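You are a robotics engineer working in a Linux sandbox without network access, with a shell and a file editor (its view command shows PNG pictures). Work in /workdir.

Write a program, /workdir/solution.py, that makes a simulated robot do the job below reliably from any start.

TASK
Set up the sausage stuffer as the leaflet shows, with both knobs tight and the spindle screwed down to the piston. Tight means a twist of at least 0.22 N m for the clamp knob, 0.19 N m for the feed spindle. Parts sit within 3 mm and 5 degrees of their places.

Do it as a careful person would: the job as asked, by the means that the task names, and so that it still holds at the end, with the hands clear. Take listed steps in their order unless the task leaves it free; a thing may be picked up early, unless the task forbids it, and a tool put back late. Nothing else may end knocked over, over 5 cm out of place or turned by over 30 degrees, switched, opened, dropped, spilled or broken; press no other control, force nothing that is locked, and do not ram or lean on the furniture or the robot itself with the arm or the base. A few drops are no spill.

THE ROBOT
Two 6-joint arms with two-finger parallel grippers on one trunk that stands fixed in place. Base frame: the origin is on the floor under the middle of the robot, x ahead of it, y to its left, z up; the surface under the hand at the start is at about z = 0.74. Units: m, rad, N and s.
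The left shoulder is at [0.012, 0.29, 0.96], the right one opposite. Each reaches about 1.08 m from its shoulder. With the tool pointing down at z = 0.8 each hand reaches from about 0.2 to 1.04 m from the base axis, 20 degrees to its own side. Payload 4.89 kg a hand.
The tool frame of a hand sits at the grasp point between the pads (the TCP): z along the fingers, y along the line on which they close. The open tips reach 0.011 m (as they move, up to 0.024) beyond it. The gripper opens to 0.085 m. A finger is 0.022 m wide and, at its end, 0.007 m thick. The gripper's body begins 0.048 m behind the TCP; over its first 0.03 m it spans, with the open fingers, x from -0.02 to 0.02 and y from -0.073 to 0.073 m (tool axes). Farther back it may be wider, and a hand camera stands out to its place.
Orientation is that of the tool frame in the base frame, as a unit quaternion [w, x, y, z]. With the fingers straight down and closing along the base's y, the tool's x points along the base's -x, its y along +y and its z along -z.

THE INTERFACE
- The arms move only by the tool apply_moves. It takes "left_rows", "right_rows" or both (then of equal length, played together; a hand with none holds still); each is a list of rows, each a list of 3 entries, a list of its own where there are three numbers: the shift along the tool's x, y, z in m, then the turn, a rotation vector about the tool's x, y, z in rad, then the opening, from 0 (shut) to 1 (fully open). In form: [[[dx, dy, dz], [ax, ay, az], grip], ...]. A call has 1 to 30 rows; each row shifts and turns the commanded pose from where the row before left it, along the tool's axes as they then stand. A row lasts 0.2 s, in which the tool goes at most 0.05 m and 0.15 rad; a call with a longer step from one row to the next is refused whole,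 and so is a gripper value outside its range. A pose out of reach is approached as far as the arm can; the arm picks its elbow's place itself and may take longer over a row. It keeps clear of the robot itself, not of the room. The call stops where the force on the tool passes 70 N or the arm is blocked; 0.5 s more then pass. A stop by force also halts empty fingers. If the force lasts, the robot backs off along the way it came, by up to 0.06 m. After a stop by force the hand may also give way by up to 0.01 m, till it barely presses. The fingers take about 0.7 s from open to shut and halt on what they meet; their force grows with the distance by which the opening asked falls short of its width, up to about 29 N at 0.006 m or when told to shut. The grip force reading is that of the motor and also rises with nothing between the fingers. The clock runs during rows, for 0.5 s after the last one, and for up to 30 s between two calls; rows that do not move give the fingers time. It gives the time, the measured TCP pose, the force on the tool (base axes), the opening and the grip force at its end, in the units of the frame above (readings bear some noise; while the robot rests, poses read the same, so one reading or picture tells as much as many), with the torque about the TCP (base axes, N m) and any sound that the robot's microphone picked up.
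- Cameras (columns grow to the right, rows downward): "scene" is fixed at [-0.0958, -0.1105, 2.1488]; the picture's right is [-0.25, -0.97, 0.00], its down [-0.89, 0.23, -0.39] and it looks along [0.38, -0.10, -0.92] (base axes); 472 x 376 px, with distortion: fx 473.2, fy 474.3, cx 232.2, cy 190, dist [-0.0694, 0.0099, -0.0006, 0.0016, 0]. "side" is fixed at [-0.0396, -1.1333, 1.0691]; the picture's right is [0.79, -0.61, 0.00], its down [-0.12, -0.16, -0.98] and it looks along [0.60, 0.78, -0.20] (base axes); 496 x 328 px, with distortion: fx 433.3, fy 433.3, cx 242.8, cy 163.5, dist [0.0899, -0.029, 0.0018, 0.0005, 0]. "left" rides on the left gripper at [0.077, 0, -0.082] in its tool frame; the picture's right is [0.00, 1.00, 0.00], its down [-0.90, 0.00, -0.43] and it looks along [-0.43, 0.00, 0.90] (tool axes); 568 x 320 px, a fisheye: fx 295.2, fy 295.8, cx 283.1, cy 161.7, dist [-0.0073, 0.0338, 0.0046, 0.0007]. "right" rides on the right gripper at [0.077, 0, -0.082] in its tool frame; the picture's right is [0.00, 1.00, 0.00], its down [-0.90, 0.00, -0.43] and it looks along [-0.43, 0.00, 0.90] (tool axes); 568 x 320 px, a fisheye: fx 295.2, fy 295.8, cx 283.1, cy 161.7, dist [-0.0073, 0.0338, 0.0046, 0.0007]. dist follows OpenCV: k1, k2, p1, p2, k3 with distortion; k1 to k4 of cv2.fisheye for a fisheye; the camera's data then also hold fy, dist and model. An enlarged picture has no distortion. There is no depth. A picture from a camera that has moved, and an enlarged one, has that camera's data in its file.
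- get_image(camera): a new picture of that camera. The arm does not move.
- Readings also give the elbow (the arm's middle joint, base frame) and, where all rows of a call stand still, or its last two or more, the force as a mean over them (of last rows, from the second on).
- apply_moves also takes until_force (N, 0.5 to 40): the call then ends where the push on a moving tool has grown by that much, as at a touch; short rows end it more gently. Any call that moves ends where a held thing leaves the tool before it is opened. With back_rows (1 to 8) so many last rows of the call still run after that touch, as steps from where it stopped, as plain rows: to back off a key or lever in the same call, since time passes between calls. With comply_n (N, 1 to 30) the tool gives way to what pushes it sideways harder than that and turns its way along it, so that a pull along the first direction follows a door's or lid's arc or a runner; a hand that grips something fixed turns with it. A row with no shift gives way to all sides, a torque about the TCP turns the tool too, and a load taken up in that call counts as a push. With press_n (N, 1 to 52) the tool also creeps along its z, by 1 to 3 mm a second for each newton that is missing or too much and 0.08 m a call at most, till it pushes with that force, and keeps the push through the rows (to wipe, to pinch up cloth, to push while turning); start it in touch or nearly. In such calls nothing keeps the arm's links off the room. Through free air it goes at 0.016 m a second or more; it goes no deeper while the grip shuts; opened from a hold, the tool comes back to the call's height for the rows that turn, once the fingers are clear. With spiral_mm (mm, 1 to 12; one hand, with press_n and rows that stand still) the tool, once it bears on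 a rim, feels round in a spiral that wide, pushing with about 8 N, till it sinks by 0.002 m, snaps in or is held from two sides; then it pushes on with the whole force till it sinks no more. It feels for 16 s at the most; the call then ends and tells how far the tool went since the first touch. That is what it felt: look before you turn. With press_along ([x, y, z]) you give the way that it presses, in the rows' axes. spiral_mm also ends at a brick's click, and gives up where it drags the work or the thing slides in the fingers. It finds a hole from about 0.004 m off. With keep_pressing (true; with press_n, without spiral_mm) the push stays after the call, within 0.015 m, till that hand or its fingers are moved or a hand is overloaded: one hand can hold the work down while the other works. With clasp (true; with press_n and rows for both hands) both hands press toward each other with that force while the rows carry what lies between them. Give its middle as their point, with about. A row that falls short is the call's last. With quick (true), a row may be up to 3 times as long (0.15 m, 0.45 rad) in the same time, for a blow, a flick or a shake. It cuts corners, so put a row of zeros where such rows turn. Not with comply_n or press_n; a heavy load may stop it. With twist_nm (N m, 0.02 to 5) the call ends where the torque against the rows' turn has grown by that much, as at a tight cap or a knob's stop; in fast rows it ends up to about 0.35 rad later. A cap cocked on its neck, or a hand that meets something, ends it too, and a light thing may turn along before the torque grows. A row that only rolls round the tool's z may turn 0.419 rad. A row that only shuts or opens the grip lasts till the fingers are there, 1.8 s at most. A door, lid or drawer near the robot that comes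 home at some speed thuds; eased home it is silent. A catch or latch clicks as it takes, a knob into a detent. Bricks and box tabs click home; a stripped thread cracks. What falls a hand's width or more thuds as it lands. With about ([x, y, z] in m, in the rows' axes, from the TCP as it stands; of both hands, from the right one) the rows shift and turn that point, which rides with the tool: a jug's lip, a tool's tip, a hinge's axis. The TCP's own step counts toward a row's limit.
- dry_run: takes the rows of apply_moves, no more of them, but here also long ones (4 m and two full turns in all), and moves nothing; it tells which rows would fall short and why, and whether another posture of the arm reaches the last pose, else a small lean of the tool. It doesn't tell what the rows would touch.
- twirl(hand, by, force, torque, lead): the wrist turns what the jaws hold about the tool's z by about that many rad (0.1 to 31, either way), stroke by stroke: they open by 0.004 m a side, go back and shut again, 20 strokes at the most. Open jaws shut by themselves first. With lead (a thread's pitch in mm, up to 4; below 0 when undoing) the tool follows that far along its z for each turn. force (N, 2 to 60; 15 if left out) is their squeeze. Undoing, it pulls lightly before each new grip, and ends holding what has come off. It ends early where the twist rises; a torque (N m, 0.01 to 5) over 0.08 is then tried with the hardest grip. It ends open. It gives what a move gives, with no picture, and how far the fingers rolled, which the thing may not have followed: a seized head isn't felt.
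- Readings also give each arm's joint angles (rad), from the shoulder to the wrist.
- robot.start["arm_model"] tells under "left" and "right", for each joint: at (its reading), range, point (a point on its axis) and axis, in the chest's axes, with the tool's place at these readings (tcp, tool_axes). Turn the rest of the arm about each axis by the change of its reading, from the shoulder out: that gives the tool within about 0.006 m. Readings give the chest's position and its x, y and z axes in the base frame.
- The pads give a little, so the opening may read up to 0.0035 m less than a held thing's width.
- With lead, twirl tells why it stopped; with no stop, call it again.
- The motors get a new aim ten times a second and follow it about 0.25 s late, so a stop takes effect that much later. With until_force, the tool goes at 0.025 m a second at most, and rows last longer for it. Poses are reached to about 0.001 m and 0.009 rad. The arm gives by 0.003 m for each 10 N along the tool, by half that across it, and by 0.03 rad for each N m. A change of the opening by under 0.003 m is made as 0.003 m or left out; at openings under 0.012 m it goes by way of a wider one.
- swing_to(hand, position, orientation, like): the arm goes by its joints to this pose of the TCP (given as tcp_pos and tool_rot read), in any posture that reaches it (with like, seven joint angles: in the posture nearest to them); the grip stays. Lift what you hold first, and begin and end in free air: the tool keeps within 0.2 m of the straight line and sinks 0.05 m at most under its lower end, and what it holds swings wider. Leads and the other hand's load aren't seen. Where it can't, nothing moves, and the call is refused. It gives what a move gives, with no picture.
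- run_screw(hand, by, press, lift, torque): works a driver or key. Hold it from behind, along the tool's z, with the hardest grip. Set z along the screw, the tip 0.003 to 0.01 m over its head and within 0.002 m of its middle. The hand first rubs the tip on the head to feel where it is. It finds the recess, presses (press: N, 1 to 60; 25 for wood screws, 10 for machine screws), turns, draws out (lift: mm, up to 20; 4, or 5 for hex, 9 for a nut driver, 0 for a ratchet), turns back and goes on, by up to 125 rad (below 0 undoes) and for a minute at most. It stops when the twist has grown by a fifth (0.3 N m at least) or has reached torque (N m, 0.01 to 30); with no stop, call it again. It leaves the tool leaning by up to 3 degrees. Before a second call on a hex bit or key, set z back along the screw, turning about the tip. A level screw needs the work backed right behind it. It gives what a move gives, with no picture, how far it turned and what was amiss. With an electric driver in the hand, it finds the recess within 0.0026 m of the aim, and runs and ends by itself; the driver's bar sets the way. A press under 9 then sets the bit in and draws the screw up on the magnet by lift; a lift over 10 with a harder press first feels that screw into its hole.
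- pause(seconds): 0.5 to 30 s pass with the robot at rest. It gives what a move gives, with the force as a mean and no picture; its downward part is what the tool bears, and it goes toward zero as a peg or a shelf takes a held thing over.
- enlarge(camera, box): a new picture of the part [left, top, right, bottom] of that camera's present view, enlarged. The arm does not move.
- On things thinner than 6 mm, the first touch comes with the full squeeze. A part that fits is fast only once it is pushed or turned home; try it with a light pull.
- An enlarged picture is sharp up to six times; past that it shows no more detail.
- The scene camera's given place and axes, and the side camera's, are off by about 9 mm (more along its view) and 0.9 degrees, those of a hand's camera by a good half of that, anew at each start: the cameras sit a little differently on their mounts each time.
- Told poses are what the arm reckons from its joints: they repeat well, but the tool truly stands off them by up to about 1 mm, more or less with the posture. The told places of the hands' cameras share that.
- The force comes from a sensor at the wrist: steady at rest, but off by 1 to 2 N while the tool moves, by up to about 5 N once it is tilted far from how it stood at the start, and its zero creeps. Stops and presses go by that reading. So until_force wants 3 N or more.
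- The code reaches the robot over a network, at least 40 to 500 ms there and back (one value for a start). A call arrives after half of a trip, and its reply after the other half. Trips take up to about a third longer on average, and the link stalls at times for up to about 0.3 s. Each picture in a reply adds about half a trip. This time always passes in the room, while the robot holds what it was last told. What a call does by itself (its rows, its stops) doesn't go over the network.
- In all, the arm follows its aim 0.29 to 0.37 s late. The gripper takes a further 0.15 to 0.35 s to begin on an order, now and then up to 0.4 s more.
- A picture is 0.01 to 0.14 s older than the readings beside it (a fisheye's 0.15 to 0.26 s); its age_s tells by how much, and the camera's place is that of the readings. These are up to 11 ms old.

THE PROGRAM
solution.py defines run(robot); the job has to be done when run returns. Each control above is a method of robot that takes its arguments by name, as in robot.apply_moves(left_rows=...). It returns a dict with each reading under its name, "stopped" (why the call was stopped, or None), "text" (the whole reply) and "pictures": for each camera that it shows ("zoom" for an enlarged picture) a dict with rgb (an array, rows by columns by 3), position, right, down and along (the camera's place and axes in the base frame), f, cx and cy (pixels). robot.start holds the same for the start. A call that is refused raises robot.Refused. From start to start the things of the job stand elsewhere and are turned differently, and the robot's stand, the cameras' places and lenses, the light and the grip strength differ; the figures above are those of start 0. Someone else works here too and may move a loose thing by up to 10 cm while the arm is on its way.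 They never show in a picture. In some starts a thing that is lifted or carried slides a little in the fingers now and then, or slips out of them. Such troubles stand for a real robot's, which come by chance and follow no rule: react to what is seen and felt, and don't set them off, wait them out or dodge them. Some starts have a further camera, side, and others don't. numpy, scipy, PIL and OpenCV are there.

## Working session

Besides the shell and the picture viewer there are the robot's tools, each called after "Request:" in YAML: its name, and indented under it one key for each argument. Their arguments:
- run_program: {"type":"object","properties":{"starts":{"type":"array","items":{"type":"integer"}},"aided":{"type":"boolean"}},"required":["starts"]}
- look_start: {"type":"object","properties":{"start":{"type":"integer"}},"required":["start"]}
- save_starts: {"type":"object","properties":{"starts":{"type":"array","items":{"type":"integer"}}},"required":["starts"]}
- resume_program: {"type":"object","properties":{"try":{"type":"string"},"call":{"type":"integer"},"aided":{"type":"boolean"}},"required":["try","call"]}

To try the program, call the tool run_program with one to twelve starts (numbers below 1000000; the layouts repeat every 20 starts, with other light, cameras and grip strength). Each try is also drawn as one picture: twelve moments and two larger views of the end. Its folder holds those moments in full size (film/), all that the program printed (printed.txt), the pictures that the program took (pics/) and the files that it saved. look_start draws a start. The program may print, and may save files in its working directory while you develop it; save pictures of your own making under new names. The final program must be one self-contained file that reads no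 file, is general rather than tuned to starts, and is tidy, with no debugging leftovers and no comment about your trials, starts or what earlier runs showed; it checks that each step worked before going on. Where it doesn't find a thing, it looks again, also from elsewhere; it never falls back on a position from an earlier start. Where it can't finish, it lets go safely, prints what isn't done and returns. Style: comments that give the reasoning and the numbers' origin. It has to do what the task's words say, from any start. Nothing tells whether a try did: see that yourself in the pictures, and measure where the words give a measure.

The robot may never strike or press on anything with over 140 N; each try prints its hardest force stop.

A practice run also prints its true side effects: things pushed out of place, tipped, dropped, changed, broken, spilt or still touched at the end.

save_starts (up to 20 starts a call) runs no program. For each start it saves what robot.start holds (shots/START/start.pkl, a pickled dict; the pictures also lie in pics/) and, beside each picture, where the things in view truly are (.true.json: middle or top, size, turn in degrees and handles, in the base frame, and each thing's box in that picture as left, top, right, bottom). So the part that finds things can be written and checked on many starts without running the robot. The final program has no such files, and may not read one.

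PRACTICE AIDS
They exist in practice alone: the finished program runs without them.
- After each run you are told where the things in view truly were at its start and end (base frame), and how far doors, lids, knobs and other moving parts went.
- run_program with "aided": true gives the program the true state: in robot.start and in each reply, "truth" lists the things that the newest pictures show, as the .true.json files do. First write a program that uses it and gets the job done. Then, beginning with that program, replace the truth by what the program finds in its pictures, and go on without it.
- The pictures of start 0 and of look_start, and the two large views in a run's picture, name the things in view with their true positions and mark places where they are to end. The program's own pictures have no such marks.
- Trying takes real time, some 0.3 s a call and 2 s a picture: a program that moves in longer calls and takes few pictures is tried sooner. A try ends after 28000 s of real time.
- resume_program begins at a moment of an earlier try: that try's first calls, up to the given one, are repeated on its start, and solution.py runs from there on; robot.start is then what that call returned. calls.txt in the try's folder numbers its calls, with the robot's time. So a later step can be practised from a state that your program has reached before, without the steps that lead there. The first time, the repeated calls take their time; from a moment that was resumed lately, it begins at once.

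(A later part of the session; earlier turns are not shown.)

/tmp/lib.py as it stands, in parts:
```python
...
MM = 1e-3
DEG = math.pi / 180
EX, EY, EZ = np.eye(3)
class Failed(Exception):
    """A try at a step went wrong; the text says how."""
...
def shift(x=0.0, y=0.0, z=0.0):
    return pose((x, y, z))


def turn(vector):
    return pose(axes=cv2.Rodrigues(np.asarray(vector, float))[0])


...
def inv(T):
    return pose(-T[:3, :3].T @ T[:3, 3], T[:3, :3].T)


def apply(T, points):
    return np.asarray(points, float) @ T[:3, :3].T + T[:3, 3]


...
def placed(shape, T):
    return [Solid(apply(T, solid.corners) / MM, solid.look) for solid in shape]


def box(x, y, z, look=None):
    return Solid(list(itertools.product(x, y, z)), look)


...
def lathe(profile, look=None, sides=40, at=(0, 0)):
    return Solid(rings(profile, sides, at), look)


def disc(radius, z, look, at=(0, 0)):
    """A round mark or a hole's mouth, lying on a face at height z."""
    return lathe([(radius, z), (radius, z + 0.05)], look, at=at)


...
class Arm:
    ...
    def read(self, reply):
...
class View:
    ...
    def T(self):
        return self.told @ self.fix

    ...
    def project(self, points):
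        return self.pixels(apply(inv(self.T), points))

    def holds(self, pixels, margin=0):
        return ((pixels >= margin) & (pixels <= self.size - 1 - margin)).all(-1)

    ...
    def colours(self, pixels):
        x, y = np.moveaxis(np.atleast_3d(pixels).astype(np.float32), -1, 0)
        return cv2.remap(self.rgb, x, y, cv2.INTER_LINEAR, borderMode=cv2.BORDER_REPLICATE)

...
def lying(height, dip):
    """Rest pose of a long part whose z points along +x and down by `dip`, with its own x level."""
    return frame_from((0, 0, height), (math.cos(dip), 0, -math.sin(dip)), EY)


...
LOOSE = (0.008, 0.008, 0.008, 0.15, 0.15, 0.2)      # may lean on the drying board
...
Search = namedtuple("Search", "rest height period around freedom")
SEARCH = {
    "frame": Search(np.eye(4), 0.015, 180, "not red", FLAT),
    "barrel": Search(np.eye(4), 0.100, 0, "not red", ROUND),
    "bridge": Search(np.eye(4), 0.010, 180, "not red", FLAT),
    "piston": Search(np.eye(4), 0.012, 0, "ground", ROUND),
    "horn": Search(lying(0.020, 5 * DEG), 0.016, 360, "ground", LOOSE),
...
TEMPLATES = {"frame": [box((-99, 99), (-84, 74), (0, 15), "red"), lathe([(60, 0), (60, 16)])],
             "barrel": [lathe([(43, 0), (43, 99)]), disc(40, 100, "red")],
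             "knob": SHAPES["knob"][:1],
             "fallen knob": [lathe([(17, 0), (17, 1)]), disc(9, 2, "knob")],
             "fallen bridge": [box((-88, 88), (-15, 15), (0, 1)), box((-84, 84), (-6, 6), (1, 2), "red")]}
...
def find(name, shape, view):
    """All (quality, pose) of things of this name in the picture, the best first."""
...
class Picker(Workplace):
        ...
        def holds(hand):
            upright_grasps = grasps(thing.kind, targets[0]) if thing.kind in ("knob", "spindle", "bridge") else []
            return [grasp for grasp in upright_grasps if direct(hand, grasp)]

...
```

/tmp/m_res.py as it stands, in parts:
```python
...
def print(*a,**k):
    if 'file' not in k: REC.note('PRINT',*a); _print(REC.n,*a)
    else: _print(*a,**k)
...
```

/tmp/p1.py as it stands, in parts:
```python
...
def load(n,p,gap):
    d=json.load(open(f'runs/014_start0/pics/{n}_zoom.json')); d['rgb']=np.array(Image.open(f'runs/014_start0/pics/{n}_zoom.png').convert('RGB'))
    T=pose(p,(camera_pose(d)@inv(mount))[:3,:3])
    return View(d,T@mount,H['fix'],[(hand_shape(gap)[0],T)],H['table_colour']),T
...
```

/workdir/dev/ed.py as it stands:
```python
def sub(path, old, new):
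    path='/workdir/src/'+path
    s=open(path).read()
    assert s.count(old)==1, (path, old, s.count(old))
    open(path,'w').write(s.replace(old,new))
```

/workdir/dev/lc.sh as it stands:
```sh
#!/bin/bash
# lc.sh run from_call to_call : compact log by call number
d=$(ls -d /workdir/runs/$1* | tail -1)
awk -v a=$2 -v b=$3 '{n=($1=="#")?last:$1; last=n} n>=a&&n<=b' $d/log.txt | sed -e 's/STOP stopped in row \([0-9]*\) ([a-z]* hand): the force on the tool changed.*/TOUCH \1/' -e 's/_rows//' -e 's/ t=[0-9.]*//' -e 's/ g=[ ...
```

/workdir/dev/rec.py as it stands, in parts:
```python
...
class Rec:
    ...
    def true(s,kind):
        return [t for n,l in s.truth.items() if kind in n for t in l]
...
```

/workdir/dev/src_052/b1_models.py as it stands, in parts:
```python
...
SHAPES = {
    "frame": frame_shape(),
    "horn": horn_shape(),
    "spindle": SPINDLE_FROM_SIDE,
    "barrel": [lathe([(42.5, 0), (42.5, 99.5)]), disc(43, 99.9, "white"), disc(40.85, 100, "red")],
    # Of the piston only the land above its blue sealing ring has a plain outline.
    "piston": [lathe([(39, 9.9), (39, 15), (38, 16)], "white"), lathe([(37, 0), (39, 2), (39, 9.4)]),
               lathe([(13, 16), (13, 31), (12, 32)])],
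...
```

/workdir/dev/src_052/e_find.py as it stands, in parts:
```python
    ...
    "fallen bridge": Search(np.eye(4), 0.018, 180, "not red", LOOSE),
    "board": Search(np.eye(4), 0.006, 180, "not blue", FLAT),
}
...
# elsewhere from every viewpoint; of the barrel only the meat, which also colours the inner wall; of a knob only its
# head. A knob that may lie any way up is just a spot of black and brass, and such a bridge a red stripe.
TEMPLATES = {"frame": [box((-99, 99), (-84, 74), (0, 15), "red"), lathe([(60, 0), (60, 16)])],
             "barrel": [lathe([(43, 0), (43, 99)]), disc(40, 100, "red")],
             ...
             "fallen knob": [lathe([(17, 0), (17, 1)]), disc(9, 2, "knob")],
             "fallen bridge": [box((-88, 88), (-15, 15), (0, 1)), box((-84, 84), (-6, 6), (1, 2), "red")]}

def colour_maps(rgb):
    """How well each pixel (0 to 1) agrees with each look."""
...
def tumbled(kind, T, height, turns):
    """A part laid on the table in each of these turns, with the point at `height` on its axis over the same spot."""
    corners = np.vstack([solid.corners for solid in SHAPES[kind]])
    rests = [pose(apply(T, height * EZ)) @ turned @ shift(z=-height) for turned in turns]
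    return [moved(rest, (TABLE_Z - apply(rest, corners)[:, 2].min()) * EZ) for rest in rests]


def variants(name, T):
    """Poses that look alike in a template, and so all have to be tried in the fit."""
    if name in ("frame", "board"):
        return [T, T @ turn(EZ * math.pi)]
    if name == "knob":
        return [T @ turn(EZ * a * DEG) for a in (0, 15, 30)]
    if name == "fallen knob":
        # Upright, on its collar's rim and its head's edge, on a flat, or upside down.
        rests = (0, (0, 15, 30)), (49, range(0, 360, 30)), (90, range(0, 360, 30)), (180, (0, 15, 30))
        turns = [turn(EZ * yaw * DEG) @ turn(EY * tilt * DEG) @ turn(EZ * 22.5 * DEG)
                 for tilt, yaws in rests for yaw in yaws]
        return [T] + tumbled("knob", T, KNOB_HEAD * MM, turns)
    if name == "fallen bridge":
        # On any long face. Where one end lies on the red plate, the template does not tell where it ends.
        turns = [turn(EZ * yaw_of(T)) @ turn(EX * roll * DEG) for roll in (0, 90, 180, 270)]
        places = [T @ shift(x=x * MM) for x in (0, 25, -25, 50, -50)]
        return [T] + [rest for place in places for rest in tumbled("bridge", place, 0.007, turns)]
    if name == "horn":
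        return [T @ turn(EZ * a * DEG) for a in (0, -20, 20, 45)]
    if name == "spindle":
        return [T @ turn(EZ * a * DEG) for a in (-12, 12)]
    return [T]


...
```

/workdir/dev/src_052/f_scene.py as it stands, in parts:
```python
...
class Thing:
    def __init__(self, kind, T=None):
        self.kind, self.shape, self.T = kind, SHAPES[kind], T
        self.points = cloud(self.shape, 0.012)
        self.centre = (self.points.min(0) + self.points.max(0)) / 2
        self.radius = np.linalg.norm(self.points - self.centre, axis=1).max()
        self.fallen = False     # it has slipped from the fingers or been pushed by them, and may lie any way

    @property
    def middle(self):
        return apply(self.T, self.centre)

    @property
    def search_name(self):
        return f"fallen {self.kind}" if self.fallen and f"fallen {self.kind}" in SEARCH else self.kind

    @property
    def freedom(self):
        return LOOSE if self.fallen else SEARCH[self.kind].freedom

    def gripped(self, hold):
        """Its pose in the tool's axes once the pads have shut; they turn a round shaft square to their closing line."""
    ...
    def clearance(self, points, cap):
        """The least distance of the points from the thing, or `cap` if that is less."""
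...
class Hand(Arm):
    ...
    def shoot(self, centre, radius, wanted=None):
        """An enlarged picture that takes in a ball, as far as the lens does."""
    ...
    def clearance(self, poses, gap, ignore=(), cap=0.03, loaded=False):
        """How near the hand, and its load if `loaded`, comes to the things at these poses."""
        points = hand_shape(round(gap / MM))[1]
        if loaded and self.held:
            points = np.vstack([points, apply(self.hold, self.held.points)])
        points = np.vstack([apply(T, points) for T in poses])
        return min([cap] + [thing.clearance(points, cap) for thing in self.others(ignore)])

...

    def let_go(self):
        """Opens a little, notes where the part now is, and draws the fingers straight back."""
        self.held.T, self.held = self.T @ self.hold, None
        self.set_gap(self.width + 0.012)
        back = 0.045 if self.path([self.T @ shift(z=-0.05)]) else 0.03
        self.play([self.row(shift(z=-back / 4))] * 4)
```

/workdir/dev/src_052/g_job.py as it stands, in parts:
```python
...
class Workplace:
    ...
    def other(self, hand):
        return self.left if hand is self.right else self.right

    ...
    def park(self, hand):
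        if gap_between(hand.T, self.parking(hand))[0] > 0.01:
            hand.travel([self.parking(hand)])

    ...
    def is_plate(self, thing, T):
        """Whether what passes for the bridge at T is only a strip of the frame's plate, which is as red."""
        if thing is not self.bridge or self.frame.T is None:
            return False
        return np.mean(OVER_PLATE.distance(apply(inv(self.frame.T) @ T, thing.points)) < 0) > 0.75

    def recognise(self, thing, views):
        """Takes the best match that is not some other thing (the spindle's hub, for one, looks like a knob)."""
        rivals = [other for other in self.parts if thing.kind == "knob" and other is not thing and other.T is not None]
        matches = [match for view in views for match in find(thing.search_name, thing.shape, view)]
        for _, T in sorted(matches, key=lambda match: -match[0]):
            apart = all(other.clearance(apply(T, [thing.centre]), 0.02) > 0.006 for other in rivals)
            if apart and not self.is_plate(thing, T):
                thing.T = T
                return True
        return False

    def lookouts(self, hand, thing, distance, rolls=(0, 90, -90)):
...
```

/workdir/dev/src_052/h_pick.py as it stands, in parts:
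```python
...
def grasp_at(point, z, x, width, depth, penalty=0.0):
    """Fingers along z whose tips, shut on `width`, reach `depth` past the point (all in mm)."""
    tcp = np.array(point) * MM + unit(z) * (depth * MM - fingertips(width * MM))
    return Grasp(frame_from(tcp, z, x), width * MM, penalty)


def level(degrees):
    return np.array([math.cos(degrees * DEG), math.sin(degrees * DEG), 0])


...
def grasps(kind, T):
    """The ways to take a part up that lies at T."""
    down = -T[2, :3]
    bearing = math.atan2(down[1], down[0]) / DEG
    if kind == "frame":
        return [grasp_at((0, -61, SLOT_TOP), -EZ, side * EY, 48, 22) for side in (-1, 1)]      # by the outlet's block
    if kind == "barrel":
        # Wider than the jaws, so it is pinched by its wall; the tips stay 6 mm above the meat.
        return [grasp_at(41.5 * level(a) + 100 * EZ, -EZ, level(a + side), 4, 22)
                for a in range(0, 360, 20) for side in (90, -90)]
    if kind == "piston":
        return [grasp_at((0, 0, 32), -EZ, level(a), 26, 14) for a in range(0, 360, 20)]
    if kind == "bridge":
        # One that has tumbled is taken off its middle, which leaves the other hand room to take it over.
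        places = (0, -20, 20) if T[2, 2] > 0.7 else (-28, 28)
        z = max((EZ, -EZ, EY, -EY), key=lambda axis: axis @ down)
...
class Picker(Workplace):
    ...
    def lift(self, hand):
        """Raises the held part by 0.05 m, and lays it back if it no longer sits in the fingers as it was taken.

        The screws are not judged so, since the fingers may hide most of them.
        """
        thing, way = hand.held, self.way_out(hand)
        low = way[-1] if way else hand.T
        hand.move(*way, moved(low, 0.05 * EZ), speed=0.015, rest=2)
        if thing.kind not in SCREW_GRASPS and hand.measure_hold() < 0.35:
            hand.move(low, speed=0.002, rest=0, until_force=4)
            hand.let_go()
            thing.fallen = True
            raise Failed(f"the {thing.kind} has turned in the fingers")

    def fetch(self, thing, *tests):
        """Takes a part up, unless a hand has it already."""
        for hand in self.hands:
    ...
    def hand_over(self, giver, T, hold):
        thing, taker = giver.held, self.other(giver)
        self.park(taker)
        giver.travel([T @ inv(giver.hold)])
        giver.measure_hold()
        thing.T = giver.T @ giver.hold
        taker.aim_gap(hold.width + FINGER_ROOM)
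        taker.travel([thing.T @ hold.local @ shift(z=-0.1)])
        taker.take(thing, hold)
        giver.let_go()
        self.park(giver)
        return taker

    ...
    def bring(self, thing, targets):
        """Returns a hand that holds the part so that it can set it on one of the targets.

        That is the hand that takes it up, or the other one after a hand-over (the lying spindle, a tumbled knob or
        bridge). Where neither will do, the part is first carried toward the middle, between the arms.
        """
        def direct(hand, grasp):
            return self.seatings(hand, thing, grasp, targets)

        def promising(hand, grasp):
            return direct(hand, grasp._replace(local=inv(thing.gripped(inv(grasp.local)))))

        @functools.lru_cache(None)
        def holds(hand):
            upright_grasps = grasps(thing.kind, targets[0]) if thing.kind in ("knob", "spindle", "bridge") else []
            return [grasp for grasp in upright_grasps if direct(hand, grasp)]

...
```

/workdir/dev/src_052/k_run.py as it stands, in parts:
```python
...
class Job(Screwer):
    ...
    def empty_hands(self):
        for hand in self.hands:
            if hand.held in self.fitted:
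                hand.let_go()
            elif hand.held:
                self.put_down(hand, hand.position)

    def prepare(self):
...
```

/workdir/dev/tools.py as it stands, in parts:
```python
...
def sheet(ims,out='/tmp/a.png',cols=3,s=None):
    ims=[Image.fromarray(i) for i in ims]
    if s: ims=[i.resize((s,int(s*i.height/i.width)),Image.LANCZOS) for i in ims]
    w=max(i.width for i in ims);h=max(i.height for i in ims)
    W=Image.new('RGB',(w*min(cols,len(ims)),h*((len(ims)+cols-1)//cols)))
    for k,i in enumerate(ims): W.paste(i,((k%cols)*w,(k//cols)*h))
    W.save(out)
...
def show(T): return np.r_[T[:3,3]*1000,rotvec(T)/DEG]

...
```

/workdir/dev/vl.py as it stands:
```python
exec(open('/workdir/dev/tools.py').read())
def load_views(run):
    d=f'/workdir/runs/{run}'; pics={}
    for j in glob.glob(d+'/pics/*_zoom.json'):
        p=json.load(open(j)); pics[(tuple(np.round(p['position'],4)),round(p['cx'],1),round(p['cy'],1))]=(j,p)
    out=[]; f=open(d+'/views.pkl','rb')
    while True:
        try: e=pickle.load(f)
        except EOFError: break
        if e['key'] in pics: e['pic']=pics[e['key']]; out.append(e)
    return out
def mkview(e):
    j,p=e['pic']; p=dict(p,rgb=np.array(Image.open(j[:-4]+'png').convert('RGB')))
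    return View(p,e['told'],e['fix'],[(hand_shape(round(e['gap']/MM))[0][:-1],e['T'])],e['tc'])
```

```bash
cd /workdir && cat dev/tools.py; cat > /tmp/t2.py <<'E'
exec(open('/workdir/dev/vl.py').read())
E=[e for e in load_views('052_start154') if 110<=e['n']<=412]
ims=[]; c0=np.array([[0.893,0.135,0.783]])
for e in E:
    v=mkview(e); c=v.project(c0)[0]
    if not v.holds(c[None],-10)[0] or apply(inv(v.T),c0)[0,2]<0.05: continue
    k=int(0.09*v.f/np.linalg.norm(v.T[:3,3]-c0[0]))
    im=np.array(Image.open(e['pic'][0][:-4]+'png').convert('RGB').crop((c[0]-k,c[1]-k,c[0]+k,c[1]+k)).resize((260,260)))
    cv2.putText(im,str(e['n']),(3,18),0,0.6,(255,255,0),2)
    ims.append(im); print(e['n'],e['side'],np.round(v.T[:3,3],2))
sheet(ims[:15],cols=5,s=260)
E
python /tmp/t2.py
```

```text
import sys,glob,pickle,json,os
_src=''.join(open(f).read() for f in sorted(glob.glob('/workdir/src/*.py')))
open('/tmp/lib.py','w').write(_src)
exec(compile(_src,'/tmp/lib.py','exec'))
from PIL import Image, ImageDraw
from scipy.optimize import least_squares
np.set_printoptions(precision=3,suppress=True,linewidth=170)
def overlay(view,items,reach=0.001,zoom=1,label=''):
    im=np.clip(view.rgb*([115,135,150] if view.rgb.max()<20 else 1),0,255).astype(np.uint8).copy()
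    if zoom!=1: im=cv2.resize(im,None,fx=zoom,fy=zoom,interpolation=cv2.INTER_CUBIC)
    for shape,T in items:
        p,n,o,off,st=view.edges(shape,T,reach)
        if len(p)==0: continue
        for q,a,s in zip(view.project(apply(T,p)),off,st):
            c=(0,255,0) if s>8 and abs(a)<1.5 else (255,0,255)
            cv2.circle(im,tuple(int(round(((x+0.5)*zoom-0.5)*8)) for x in q),8,c,-1,cv2.LINE_AA,3)
    cv2.putText(im,str(label),(3,18),0,0.6,(255,255,0),2)
    return im
def sheet(ims,out='/tmp/a.png',cols=3,s=None):
    ims=[Image.fromarray(i) for i in ims]
    if s: ims=[i.resize((s,int(s*i.height/i.width)),Image.LANCZOS) for i in ims]
    w=max(i.width for i in ims);h=max(i.height for i in ims)
    W=Image.new('RGB',(w*min(cols,len(ims)),h*((len(ims)+cols-1)//cols)))
    for k,i in enumerate(ims): W.paste(i,((k%cols)*w,(k//cols)*h))
    W.save(out)
def ortho(view,T,x,y,res):
    xs=np.arange(x[0],x[1],res); ys=np.arange(y[1],y[0],-res)
    X,Y=np.meshgrid(xs,ys); P=apply(T,np.stack([X,Y,X*0],-1).reshape(-1,3)*MM)
    im=np.clip(view.colours(view.project(P).reshape(len(ys),len(xs),2)),0,255).astype(np.uint8)
    return im
def fitdims(make,dims,free,poses,groups,reach=(3,2,1.2,0.8,0.8),posefree=(1,1,1,0,0,1),cams=None):
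    """groups: list of (pose index, view). cams: list of lists of views sharing a fix."""
    dims=dict(dims); poses=list(poses); pf=np.array(posefree,bool); cams=cams or []
    for rc in reach:
        shape=make(**dims); obs=[]
        for pi,v in groups:
            p,n,o,off,st=v.edges(shape,poses[pi],rc*MM); k=st>8
            obs.append((pi,v,o[k],v.project(apply(poses[pi],p[k]))+n[k]*off[k,None]))
        fx0=[c[0].fix for c in cams]; cache={}
        def unpack(x):
            d=dict(dims); d.update({k:dims[k]+x[i] for i,k in enumerate(free)}); i=len(free); P=[]
            for T in poses:
                t=np.zeros(6); t[pf]=x[i:i+pf.sum()]; i+=pf.sum(); P.append(T@twist(t*[MM,MM,MM,.01,.01,.01]))
            for c,f0 in zip(cams,fx0):
                f=f0@twist(x[i:i+6]*[MM,MM,MM,.003,.003,.003]); i+=6
                for v in c: v.fix=f
            return d,P
        def res(x):
            d,P=unpack(x); key=tuple(d.values())
            if key not in cache: cache[key]=make(**d)
            sh=cache[key]; out=[]
            for pi,v,o,t in obs:
                for j in np.unique(o):
                    fl=v.project(apply(P[pi],sh[j].corners)); lp=fl[cv2.convexHull(fl.astype(np.float32),returnPoints=False).ravel()]
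                    sd=np.roll(lp,-1,0)-lp; ok=np.linalg.norm(sd,axis=1)>0.05; nn=unit(sd[ok][:,::-1]*(1,-1))
                    out.append((t[o==j]@nn.T-(lp[ok]*nn).sum(1)).max(1))
            return np.r_[np.concatenate(out),x*0.02]
        n=len(free)+pf.sum()*len(poses)+6*len(cams)
        def jac(x):
            r0=res(x); return np.column_stack([(res(x+0.05*e)-r0)/0.05 for e in np.eye(n)])
        r=least_squares(res,np.zeros(n),jac,loss='cauchy',f_scale=max(0.5,rc*0.6),max_nfev=4)
        dims,poses=unpack(r.x)
    print('median res',np.median(np.abs(r.fun)),'n',len(r.fun)); print({k:round(float(v),2) for k,v in dims.items()})
    return dims,poses
def show(T): return np.r_[T[:3,3]*1000,rotvec(T)/DEG]

def tablecol(pics):
    X,Y=np.meshgrid(np.linspace(.45,.95,50),np.linspace(-.55,.45,100)); P=np.stack([X,Y,X*0+.74],-1).reshape(-1,3); c=[]
    for v in map(View,pics):
        px=v.project(P); px=px[v.holds(px)]; c.append(v.colours(px[None])[0])
    return np.median(np.vstack(c),0)
def truepose(t):
    return np.array(t['centre'])
KINDS=("frame", "board", "barrel", "bridge", "piston", "horn", "spindle", "knob", "knob", "leaflet")
def metas(run):
    d=sorted(glob.glob(f'/workdir/runs/{run}*'))[-1]; out={}; files={}
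    for f in sorted(glob.glob(d+'/pics/*zoom.json')):
        j=json.load(open(f)); files.setdefault((tuple(np.round(j['position'],4)),round(j['cx'],1),round(j['cy'],1)),[]).append(f)
    with open(d+'/views.pkl','rb') as f:
        while True:
            try: m=pickle.load(f)
            except EOFError: break
            l=files.get(m['key'],[]); m['file']=l.pop(0) if l else None; out[m['n']]=m
    return out
def loadview(m):
    d=json.load(open(m['file'])); d['rgb']=np.array(Image.open(m['file'][:-4]+'png').convert('RGB'))
    return View(d,m['told'],m['fix'],[(hand_shape(round(m['gap']/MM))[0][:-1],m['T'])],m['tc'])
def runviews(run,ck='0'):
    """all views of a run, with the calibrated fix and normalised colours"""
    d=sorted(glob.glob(f'/workdir/runs/{run}*'))[-1]
    m=metas(run); st=pickle.load(open(f'{d}/ck_{ck}.pkl','rb')); H=dict(zip(('left','right'),st['hands'])); vs={}
    for k in sorted(m):
        if m[k]['file'] is None: continue
        mm=dict(m[k]); h=H[mm['side']]
        if (mm['tc']==1).all(): mm['tc']=h['table_colour']
        mm['fix']=h['fix']; vs[k]=loadview(mm); vs[k].k=k; vs[k].meta=mm
    return vs,st
def truth_of(m,name):
    l=[t for n,v in m['truth'].items() if name in n for t in v]
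    return l
def holdviews(kind,runs):
    """(run, n, meta, view with hiders, hold after) of all measure_hold pictures of a kind"""
    out=[]
    for d in sorted(sum((glob.glob(f'/workdir/runs/{p}*') for p in runs),[])):
        run=d.split('/')[-1]; m=None; step=''
        for l in open(d+'/log.txt'):
            if 'STEP' in l: step=l
            if 'measure_hold' in l and kind in step:
                n=int(l.split()[2]); m=m or _metas(d)
                out.append((run,n,m[n]))
    return out
def _metas(d):
    out={}; files={}
    for f in sorted(glob.glob(d+'/pics/*zoom.json')):
        j=json.load(open(f)); files.setdefault((tuple(np.round(j['position'],4)),round(j['cx'],1),round(j['cy'],1)),[]).append(f)
    with open(d+'/views.pkl','rb') as f:
        while True:
            try: m=pickle.load(f)
            except EOFError: break
            l=files.get(m['key'],[]); m['file']=l.pop(0) if l else None; out[m['n']]=m
    return out
_TH={}
def sceneview(mm,skip):
    v=loadview(mm)
    for i,(k,T) in enumerate(zip(KINDS,mm['things'])):
        if i in skip or T is None: continue
        t=_TH.setdefault(k,None) or _TH.__setitem__(k,Thing(k)) or _TH[k]
        if np.linalg.norm(apply(T,t.centre)-mm['T'][:3,3])<t.radius+0.15: v.hiders.append((HIDING.get(k,t.shape),T))
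    return v
111 left [0.82 0.24 1.03]
114 left [0.73 0.26 1.14]
118 left [0.7  0.34 1.28]
121 left [0.46 0.34 1.28]
125 right [ 0.69 -0.2   1.27]
128 right [ 0.45 -0.2   1.28]
140 left [0.6  0.18 1.28]
141 left [0.6  0.18 1.28]
143 left [0.36 0.18 1.28]
144 left [0.36 0.18 1.28]
147 right [ 0.59 -0.36  1.28]
150 right [ 0.35 -0.36  1.28]
156 left [0.65 0.26 1.28]
159 left [0.41 0.26 1.28]
160 left [0.41 0.26 1.28]
163 right [ 0.64 -0.28  1.28]
166 right [ 0.4  -0.28  1.27]
178 left [0.7  0.34 1.28]
181 left [0.46 0.34 1.28]
185 right [ 0.69 -0.2   1.28]
188 right [ 0.45 -0.2   1.27]
200 left [0.6  0.18 1.28]
201 left [0.6  0.18 1.28]
203 left [0.36 0.18 1.28]
204 left [0.36 0.18 1.28]
207 right [ 0.59 -0.36  1.27]
210 right [ 0.35 -0.36  1.27]
222 left [0.65 0.26 1.28]
225 left [0.41 0.26 1.28]
226 left [0.41 0.26 1.28]
229 right [ 0.64 -0.28  1.28]
232 right [ 0.4  -0.28  1.27]
238 left [0.7  0.34 1.28]
241 left [0.46 0.34 1.28]
245 right [ 0.69 -0.2   1.28]
248 right [ 0.45 -0.2   1.27]
260 left [0.6  0.18 1.28]
261 left [0.6  0.18 1.28]
263 left [0.36 0.18 1.28]
264 left [0.36 0.18 1.28]
267 right [ 0.59 -0.36  1.28]
270 right [ 0.35 -0.36  1.27]
282 left [0.65 0.26 1.28]
285 left [0.41 0.26 1.28]
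286 left [0.41 0.26 1.28]
289 right [ 0.65 -0.28  1.27]
292 right [ 0.4  -0.28  1.28]
298 left [0.7  0.34 1.28]
301 left [0.46 0.34 1.28]
305 right [ 0.69 -0.2   1.28]
308 right [ 0.45 -0.2   1.27]
320 left [0.6  0.18 1.28]
321 left [0.6  0.18 1.28]
323 left [0.36 0.18 1.27]
324 left [0.36 0.18 1.27]
327 right [ 0.59 -0.36  1.27]
330 right [ 0.35 -0.36  1.28]
342 left [0.65 0.26 1.28]
345 left [0.41 0.26 1.28]
346 left [0.41 0.26 1.28]
349 right [ 0.65 -0.28  1.27]
352 right [ 0.4  -0.28  1.28]
358 left [0.7  0.34 1.28]
361 left [0.46 0.34 1.28]
365 right [ 0.69 -0.2   1.28]
368 right [ 0.45 -0.2   1.27]
380 left [0.6  0.18 1.28]
381 left [0.6  0.18 1.28]
383 left [0.36 0.18 1.28]
384 left [0.36 0.18 1.28]
387 right [ 0.59 -0.36  1.27]
390 right [ 0.35 -0.36  1.28]
402 left [0.65 0.26 1.28]
405 left [0.41 0.26 1.28]
406 left [0.41 0.26 1.28]
409 right [ 0.64 -0.28  1.28]
412 right [ 0.4  -0.28  1.27]
```

View /tmp/a.png

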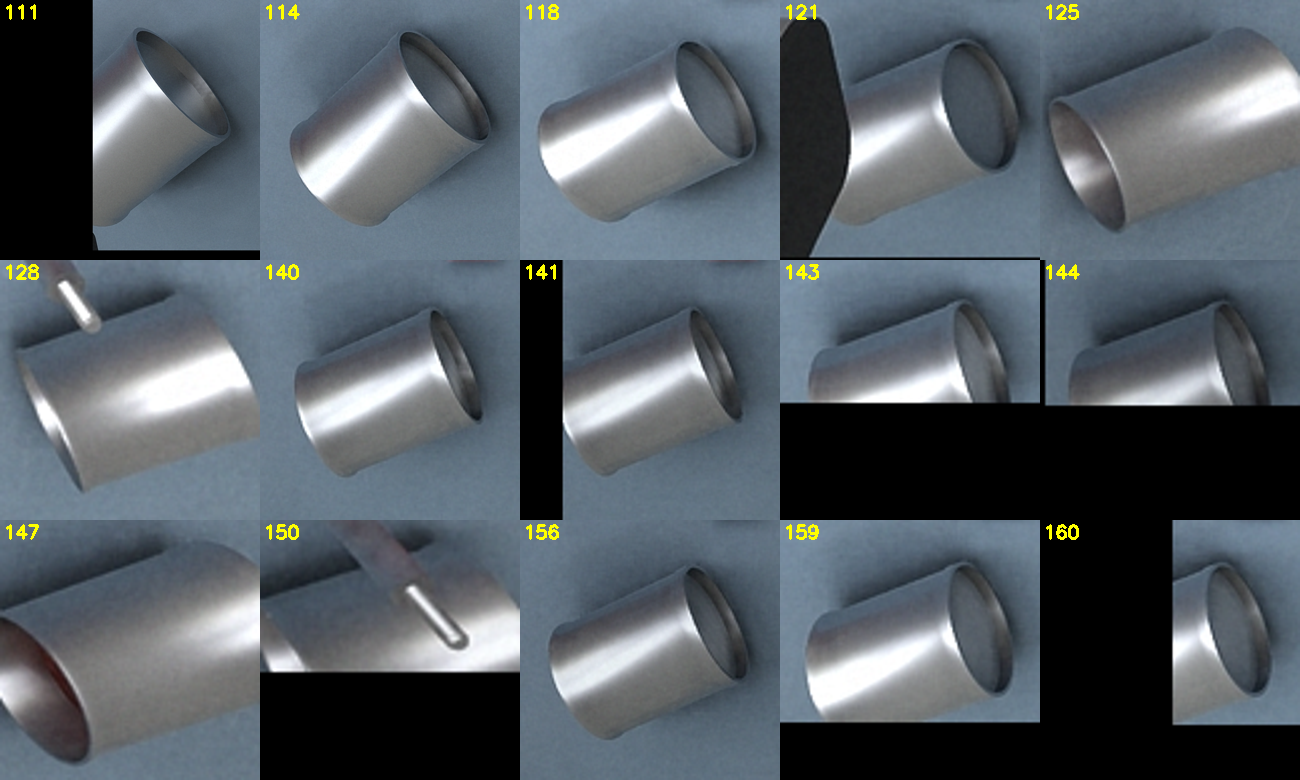

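```bash
cd /workdir && python - <<'E'
import json,glob
f=sorted(glob.glob('shots/*/pics/*scene*.true.json'))[0]
j=json.load(open(f))
for t in (j if isinstance(j,list) else j.get('things',j)):
    if 'barrel' in str(t.get('name')): print(t)
E
cat > /tmp/t1.py <<'E'
exec(open('/workdir/dev/vl.py').read())
SEARCH["toppled barrel"]=Search(shift(x=-0.05)@lying(0.0425,0),0.0425,0,"ground",LOOSE)
TEMPLATES["toppled barrel"]=placed([lathe([(62,0),(62,1)]),disc(35,2,"steel")],inv(SEARCH["toppled barrel"].rest))
_v=variants
def variants(name,T):
    if name=="toppled barrel":
        return [T@shift(z=0.05)@turn(EY*a*DEG)@shift(z=-0.05+z) for a in range(0,180,20) for z in (0,0.015,-0.015)]
    return _v(name,T)
E=[e for e in load_views('052_start154') if e['n'] in (111,114,118,121,125,128,140,141,147,156,159,163,166)]
import time
for lab,shape in (("plain",[lathe([(42.5,0),(42.5,100)],"white")]),("discs",[lathe([(42.5,0),(42.5,100)],"white"),disc(41,-0.1,"dark"),disc(41,100.1,"dark")])):
  print(lab); ims=[]
  for e in E:
    t0=time.time(); v=mkview(e); f=find("toppled barrel",shape,v)
    print('  ',e['n'],round(time.time()-t0,1),[(round(q,2),np.round(apply(T,0.05*EZ),3).tolist(),round(math.atan2(T[1,2],T[0,2])/DEG%180)) for q,T in f])
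E
python /tmp/t1.py
```

```text
{'name': 'filled barrel', 'centre': [0.449, -0.044, 0.79], 'size': [0.086, 0.086, 0.1], 'yaw': -145.0, 'tilt': 0, 'foot_top_z': [0.74, 0.84], 'box': [151, 187, 183, 225]}
plain
   111 0.8 []
   114 0.7 [(np.float32(0.6), [0.903, 0.125, 0.766], 115)]
   118 0.7 [(np.float32(0.42), [0.903, 0.127, 0.771], 102)]
   121 0.9 [(np.float32(0.62), [0.9, 0.133, 0.776], 117)]
   125 0.8 [(np.float32(0.73), [0.895, 0.139, 0.779], 115), (np.float32(0.35), [0.9, 0.14, 0.782], 105)]
   128 0.4 []
   140 0.5 [(np.float32(0.78), [0.895, 0.134, 0.78], 114), (np.float32(0.31), [0.907, 0.119, 0.777], 120)]
   141 0.6 [(np.float32(0.49), [0.905, 0.138, 0.779], 117)]
   147 0.6 [(np.float32(0.64), [0.896, 0.14, 0.779], 115), (np.float32(0.32), [0.908, 0.12, 0.776], 117)]
   156 0.7 [(np.float32(0.59), [0.904, 0.129, 0.77], 117), (np.float32(0.55), [0.893, 0.135, 0.782], 115)]
   159 0.4 [(np.float32(0.66), [0.894, 0.135, 0.784], 115)]
   163 0.7 [(np.float32(0.73), [0.895, 0.139, 0.78], 115)]
   166 0.4 []
discs
   111 1.2 []
   114 1.0 [(np.float32(0.6), [0.9, 0.129, 0.772], 114)]
   118 0.9 [(np.float32(0.67), [0.895, 0.133, 0.778], 114)]
   121 0.6 [(np.float32(0.56), [0.9, 0.133, 0.776], 115)]
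   125 1.0 [(np.float32(0.64), [0.894, 0.137, 0.781], 116), (np.float32(0.33), [0.91, 0.151, 0.783], 115)]
   128 1.0 []
   140 0.9 [(np.float32(0.7), [0.898, 0.133, 0.777], 113)]
   141 1.6 [(np.float32(0.45), [0.905, 0.137, 0.778], 117)]
   147 1.0 [(np.float32(0.59), [0.894, 0.137, 0.782], 116)]
   156 1.3 [(np.float32(0.72), [0.896, 0.134, 0.777], 115), (np.float32(0.6), [0.894, 0.135, 0.78], 115)]
   159 0.8 [(np.float32(0.62), [0.895, 0.135, 0.783], 115)]
   163 1.0 [(np.float32(0.64), [0.895, 0.138, 0.781], 116)]
   166 0.7 []
```

```bash
cd /workdir && cat > /tmp/e.py <<'E'
exec(open('/workdir/dev/ed.py').read())
sub('b1_models.py','''disc(43, 99.9, "white"), disc(40.85, 100, "red")],
''','''disc(43, 99.9, "white"), disc(40.85, 100, "red")],
    "toppled barrel": [lathe([(42.5, 0), (42.5, 100)], "white"), disc(41, -0.1, "dark"), disc(41, 100.1, "dark")],
''')
sub('e_find.py','''    "board": Search(''','''    "toppled barrel": Search(np.eye(4), 0.043, 0, "ground", LOOSE),
    "board": Search(''')
sub('e_find.py','''# head. A knob that may lie any way up is just a spot of black and brass, and such a bridge a red stripe.
''','''# head. A knob that may lie any way up is just a spot of black and brass, such a bridge a red stripe, and a barrel on
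# its side a large spot of steel.
''')
sub('e_find.py','''box((-84, 84), (-6, 6), (1, 2), "red")]}''','''box((-84, 84), (-6, 6), (1, 2), "red")],
             "toppled barrel": [lathe([(62, 0), (62, 1)]), disc(35, 2, "steel")]}''')
sub('e_find.py','''    if name == "horn":
        return [T @ turn''','''    if name == "toppled barrel":
        # The end that is in view mirrors the table, which draws the template off along the axis.
        turns = [turn(EZ * yaw * DEG) @ lying(0, 0) for yaw in range(0, 180, 20)]
        return [rest @ shift(z=z * MM) for rest in tumbled("barrel", T, 0.05, turns) for z in (0, 15, -15)]
    if name == "horn":
        return [T @ turn''')
sub('f_scene.py','''    @property
    def freedom(self):''','''    @property
    def toppled(self):
        return self.shape is SHAPES["toppled barrel"]

    @property
    def freedom(self):''')
sub('f_scene.py','''    def let_go(self):''','''    def find_mouth(self):
        """Looks into the camera's end of a barrel held by its belly, at the spot where the meat would show.

        That is 28 mm inside and near the wall's far side. The foot's recess is only 8 mm deep, and bare steel.
        """
        spot = apply(self.T, apply(self.hold, self.held.centre) + (0.022, 0, 0.03))
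        view = self.shoot(spot, 0.03)
        pixels = view.project(spot + np.array([self.T[:3, 1] * y for y in np.linspace(-0.015, 0.015, 31)]))
        if (colour_maps(view.colours(pixels[None]))["red"].mean() > 0.5) != (self.hold[0, 2] > 0):
            self.hold = self.hold @ shift(z=0.1) @ turn(EY * math.pi)

    def let_go(self):''')
sub('g_job.py','''        rivals = [other for other in self.parts if thing.kind == "knob" and other is not thing and other.T is not None]
        matches = [match for view in views for match in find(thing.search_name, thing.shape, view)]
        for _, T in sorted(matches, key=lambda match: -match[0]):
            apart = all(other.clearance(apply(T, [thing.centre]), 0.02) > 0.006 for other in rivals)
            if apart and not self.is_plate(thing, T):
                thing.T = T
                return True
        return False
''','''        others = [other for other in self.parts if other is not thing and other.T is not None]
        for name in [thing.search_name] + ["toppled barrel"] * (thing is self.barrel and thing.fallen):
            shape = SHAPES.get(name, thing.shape)
            rivals = others if thing.kind == "knob" or name == "toppled barrel" else []
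            matches = [match for view in views for match in find(name, shape, view)]
            for _, T in sorted(matches, key=lambda match: -match[0]):
                apart = all(other.clearance(apply(T, [thing.centre]), 0.02) > 0.006 for other in rivals)
                if apart and not self.is_plate(thing, T):
                    thing.T, thing.shape = T, shape
                    return True
        return False
''')
sub('h_pick.py','''    if kind == "barrel":
        # Wider than''','''    if kind == "barrel" and T[2, 2] < 0.5:
        # On its side it is taken by its belly, just short of where that is as wide as the open jaws.
        return [grasp_at((0, 0, 50), level(bearing), side * EZ, 83, -7) for side in (1, -1)]
    if kind == "barrel":
        # Wider than''')
sub('h_pick.py','''            raise Failed(f"the {thing.kind} has turned in the fingers")
''','''            raise Failed(f"the {thing.kind} has turned in the fingers")
        if thing.toppled:
            hand.find_mouth()
''')
sub('h_pick.py','''        giver.let_go()
        self.park(giver)
''','''        thing.shape = SHAPES[thing.kind]
        giver.let_go()
        self.park(giver)
''')
sub('h_pick.py','''        That is the hand that takes it up, or the other one after a hand-over (the lying spindle, a tumbled knob or
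        bridge). Where neither will do, the part is first carried toward the middle, between the arms.''','''        That is the hand that takes it up, or the other one after a hand-over (the lying spindle; a tumbled knob,
        bridge or barrel). Where neither will do, the part is first carried toward the middle, between the arms.''')
sub('h_pick.py','''            upright_grasps = grasps(thing.kind, targets[0]) if thing.kind in ("knob", "spindle", "bridge") else []
''','''            upright_grasps = [] if thing in (self.horn, self.piston) else grasps(thing.kind, targets[0])
''')
sub('k_run.py','''            elif hand.held:
                self.put_down''','''            elif hand.held:
                hand.held.fallen = True     # it may sit askew in the fingers, and tumble as they open
                self.put_down''')
E
python /tmp/e.py && dev/mk_resume.sh 052_start154 2 3 3 'W.barrel.fallen=True; REC.n=108; W.barrel.T=upright((0.8875,0.2,0.74))'
```

```text
2116 solution.py
```

Request:
resume_program:
  try: "052_start154"
  call: 108

```text
start 154: the program ran to its end; ended at 764 s after 282 calls; force stops 0; side effects: none; picture: runs/053_start154/film.png
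truly, at the start (base frame, m): stuffer frame middle [0.67, -0.022, 0.834], turned 26.0 degrees; stuffing horn middle [0.571, -0.243, 0.758], turned -27.0 degrees; filled barrel middle [0.894, 0.223, 0.79], turned -152.0 degrees; piston middle [0.639, 0.408, 0.756], turned 130.0 degrees; bridge middle [0.719, 0.191, 0.747], turned 0.0 degrees; clamp knob middle [0.537, -0.376, 0.75], turned -101.0 degrees; clamp knob middle [0.656, -0.362, 0.75], turned -93.0 degrees; feed spindle middle [0.74, -0.336, 0.752], turned 88.0 degrees; drying board middle [0.638, -0.21, 0.759], turned -91.0 degrees; leaflet middle [1.006, -0.391, 0.873], turned -86.0 degrees
truly, at the end (base frame, m): stuffer frame middle [0.67, -0.022, 0.834], turned 26.0 degrees; stuffing horn middle [0.722, -0.131, 0.774], turned 116.0 degrees; filled barrel middle [0.882, 0.117, 0.783], turned -149.0 degrees; piston middle [0.639, 0.408, 0.756], turned 130.0 degrees; bridge middle [0.719, 0.191, 0.747], turned 0.0 degrees; clamp knob middle [0.537, -0.376, 0.75], turned -101.0 degrees; clamp knob middle [0.656, -0.362, 0.75], turned -93.0 degrees; feed spindle middle [0.74, -0.336, 0.752], turned 88.0 degrees
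129 Try 1: the barrel is not clear to see.
154 Try 2: the barrel slipped out of the left hand.
156 Try 3: the left hand was stopped: stopped in row 3 (left hand): the held thing left the tool; the commanded pose is now the measured one.
177 Try 4: the barrel is not clear to see.
245 Try 5: the left hand was stopped: stopped in row 5 (left hand): the held thing left the tool; the commanded pose is now the measured one.
247 Try 6: the barrel slipped out of the left hand.
284 Try 7: the barrel is not clear to see.
309 Try 8: the barrel slipped out of the left hand.
386 Try 9: the left hand was stopped: stopped in row 6 (left hand): the held thing left the tool; the commanded pose is now the measured one.
388 Try 10: the barrel slipped out of the left hand.
388 NOT DONE fitting the barrel
```

```bash
cd /workdir && W=175 dev/lc.sh 053_start154 108 178; ls runs/053_start154/ov | head -40
```

```text
110 mv left=8 p=[0.8871,0.1996,0.9505] F=[-0.1,0.03,0.56] M=[-0.03,0.02,0.02] gap=0.0853 q6=-0.159  
   # fit 111 check 0.06 d [-0.09, -2.81, 1.55, 3.79, 0.06, -0.06]
113 mv left=9 p=[0.8123,0.2205,1.0791] F=[0.42,0.41,-0.42] M=[-0.05,0.04,0.0] gap=0.0853 q6=-0.183  
116 mv left=10 p=[0.9003,0.1286,0.932] F=[0.02,0.3,0.36] M=[-0.07,0.04,0.01] gap=0.0853 q6=-0.15  
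   # fit 117 check 0.48 d [3.89, 8.82, 6.74, -2.21, 1.13, -3.58]
119 mv left=9 p=[0.8267,0.1547,1.0617] F=[0.26,0.41,-0.37] M=[-0.04,0.07,-0.02] gap=0.0853 q6=-0.173  
122 mv left=9 p=[0.8955,0.1343,0.9425] F=[0.03,0.45,0.5] M=[-0.1,0.03,0.02] gap=0.0853 q6=-0.155  
   # fit 123 check 0.56 d [2.43, 1.24, -0.77, 1.37, -0.09, 0.52]
125 mv left=17 p=[0.8935,0.1344,0.9434] F=[0.14,0.17,0.01] M=[-0.05,0.03,0.01] gap=0.0853 q6=-1.726  
   # fit 126 check 0.48 d [-3.26, -2.49, 0.44, -0.54, 0.4, -4.89]
128 mv left=17 p=[0.8198,0.1593,1.073] F=[0.66,0.43,-0.29] M=[-0.07,0.09,-0.02] gap=0.0853 q6=-0.176  
   # PRINT Try 1: the barrel is not clear to see.
131 mv left=9 p=[0.8953,0.135,0.9422] F=[0.0,0.12,0.23] M=[0.01,0.06,0.01] gap=0.0853 q6=-0.15  
   # fit 132 check 0.49 d [2.58, 1.59, 0.4, 0.96, -0.11, 1.51]
134 mv left=9 p=[0.822,0.1601,1.0708] F=[0.31,0.38,-0.36] M=[0.01,0.02,0.01] gap=0.0853 q6=-0.175  
137 mv left=9 p=[0.8959,0.1352,0.942] F=[-0.28,0.35,0.35] M=[-0.06,-0.06,0.0] gap=0.0853 q6=-0.152  
   # fit 138 check 0.47 d [2.4, 1.83, 0.12, 1.06, -0.05, -1.35]
140 mv left=9 p=[0.8212,0.1603,1.0709] F=[0.36,0.23,-0.16] M=[-0.05,0.07,-0.01] gap=0.0853 q6=-0.175  
143 mv left=9 p=[0.8957,0.1347,0.9413] F=[-0.13,0.42,0.35] M=[-0.08,-0.04,0.02] gap=0.0853 q6=-0.152  
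   # fit 144 check 0.56 d [2.54, 1.96, 0.26, 0.76, 0.14, -1.96]
146 mv left=17 p=[0.8934,0.1348,0.944] F=[0.27,0.15,-0.01] M=[-0.03,0.07,0.01] gap=0.0853 q6=-1.728  
   # fit 147 check 0.52 d [-2.63, -1.28, 0.08, -0.0, 0.18, -7.07]
   # fit 147 check 0.57 d [3.07, -0.01, 0.23, -0.35, -0.2, -5.42]
149 mv left=11 p=[0.8933,0.1343,0.8526] F=[0.18,-0.03,0.25] M=[0.01,0.04,0.02] gap=0.0853 q6=-0.958  
   # fit 150 check 0.55 d [-0.78, -1.11, -0.48, -0.44, 0.27, -3.14]
   # fit 150 check 0.46 d [1.14, -0.61, -0.04, 0.06, -0.39, 7.23]
151 mv left=5 p=[0.8933,0.1344,0.8412] F=[0.28,0.5,0.26] M=[-0.05,0.03,0.0] gap=0.0853 q6=-0.939  
152 mv left=12 until_force=6 p=[0.8934,0.1348,0.8016] F=[0.4,0.5,0.7] M=[-0.05,0.01,0.02] gap=0.0853 q6=-0.948  
153 mv left=3 p=[0.8939,0.1347,0.8023] F=[0.85,2.18,2.03] M=[0.03,0.01,0.02] gap=0.0836 q6=-0.948  
154 mv left=9 p=[0.8949,0.1347,0.8491] F=[0.4,-0.3,10.7] M=[0.01,0.22,0.02] gap=0.0197 q6=-0.948 STOP stopped in row 5 (left hand): the held thing left the tool; the commanded
   # PRINT Try 2: the barrel slipped out of the left hand.
156 mv left=22 p=[0.8704,0.1466,0.8851] F=[0.2,0.1,-0.3] M=[-0.01,0.02,0.02] gap=0.0 q6=-0.899 STOP stopped in row 3 (left hand): the held thing left the tool; the commanded p
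   # PRINT Try 3: the left hand was stopped: stopped in row 3 (left hand): the held thing left the tool; the commanded pose is now the measured one.
158 mv left=11 p=[0.8944,0.1341,0.9439] F=[0.22,0.35,-0.15] M=[-0.08,0.08,0.01] gap=0.0847 q6=-0.155  
   # fit 159 check 0.56 d [3.25, 1.77, -0.36, 1.33, 0.19, -4.51]
161 mv left=17 p=[0.893,0.1331,0.9437] F=[0.08,0.28,0.28] M=[-0.03,0.0,0.02] gap=0.0847 q6=-1.724  
   # fit 162 check 0.48 d [0.04, -2.97, 0.4, -0.84, 0.52, -5.93]
164 mv left=17 p=[0.819,0.1579,1.0733] F=[0.41,0.22,-0.23] M=[-0.05,0.05,-0.01] gap=0.0847 q6=-0.18  
167 mv left=10 p=[0.9002,0.1322,0.9359] F=[0.09,0.14,0.45] M=[-0.02,0.05,0.02] gap=0.0847 q6=-0.145  
   # fit 168 check 0.49 d [10.87, 2.78, 5.38, -4.32, -4.95, -3.83]
170 mv left=9 p=[0.8267,0.1576,1.0658] F=[0.49,0.37,-0.23] M=[-0.08,0.11,-0.03] gap=0.0847 q6=-0.18  
173 mv left=9 p=[0.8972,0.1307,0.9346] F=[0.35,0.28,0.56] M=[-0.05,0.07,0.02] gap=0.0847 q6=-0.148  
   # fit 174 check 0.48 d [2.63, 5.56, 4.25, -2.63, 1.54, 0.5]
176 mv left=9 p=[0.8237,0.1554,1.0646] F=[0.5,0.36,-0.25] M=[-0.08,0.1,-0.01] gap=0.0847 q6=-0.176  
   # PRINT Try 4: the barrel is not clear to see.
111_check.jpg
117_check.jpg
123_check.jpg
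126_check.jpg
132_check.jpg
138_check.jpg
144_check.jpg
147_check.jpg
150_check.jpg
159_check.jpg
162_check.jpg
168_check.jpg
174_check.jpg
196_check.jpg
218_check.jpg
221_check.jpg
227_check.jpg
230_check.jpg
235_check.jpg
238_check.jpg
241_check.jpg
266_check.jpg
272_check.jpg
275_check.jpg
281_check.jpg
287_check.jpg
293_check.jpg
299_check.jpg
302_check.jpg
305_check.jpg
328_check.jpg
350_check.jpg
353_check.jpg
358_check.jpg
361_check.jpg
367_check.jpg
370_check.jpg
376_check.jpg
379_check.jpg
382_check.jpg
```

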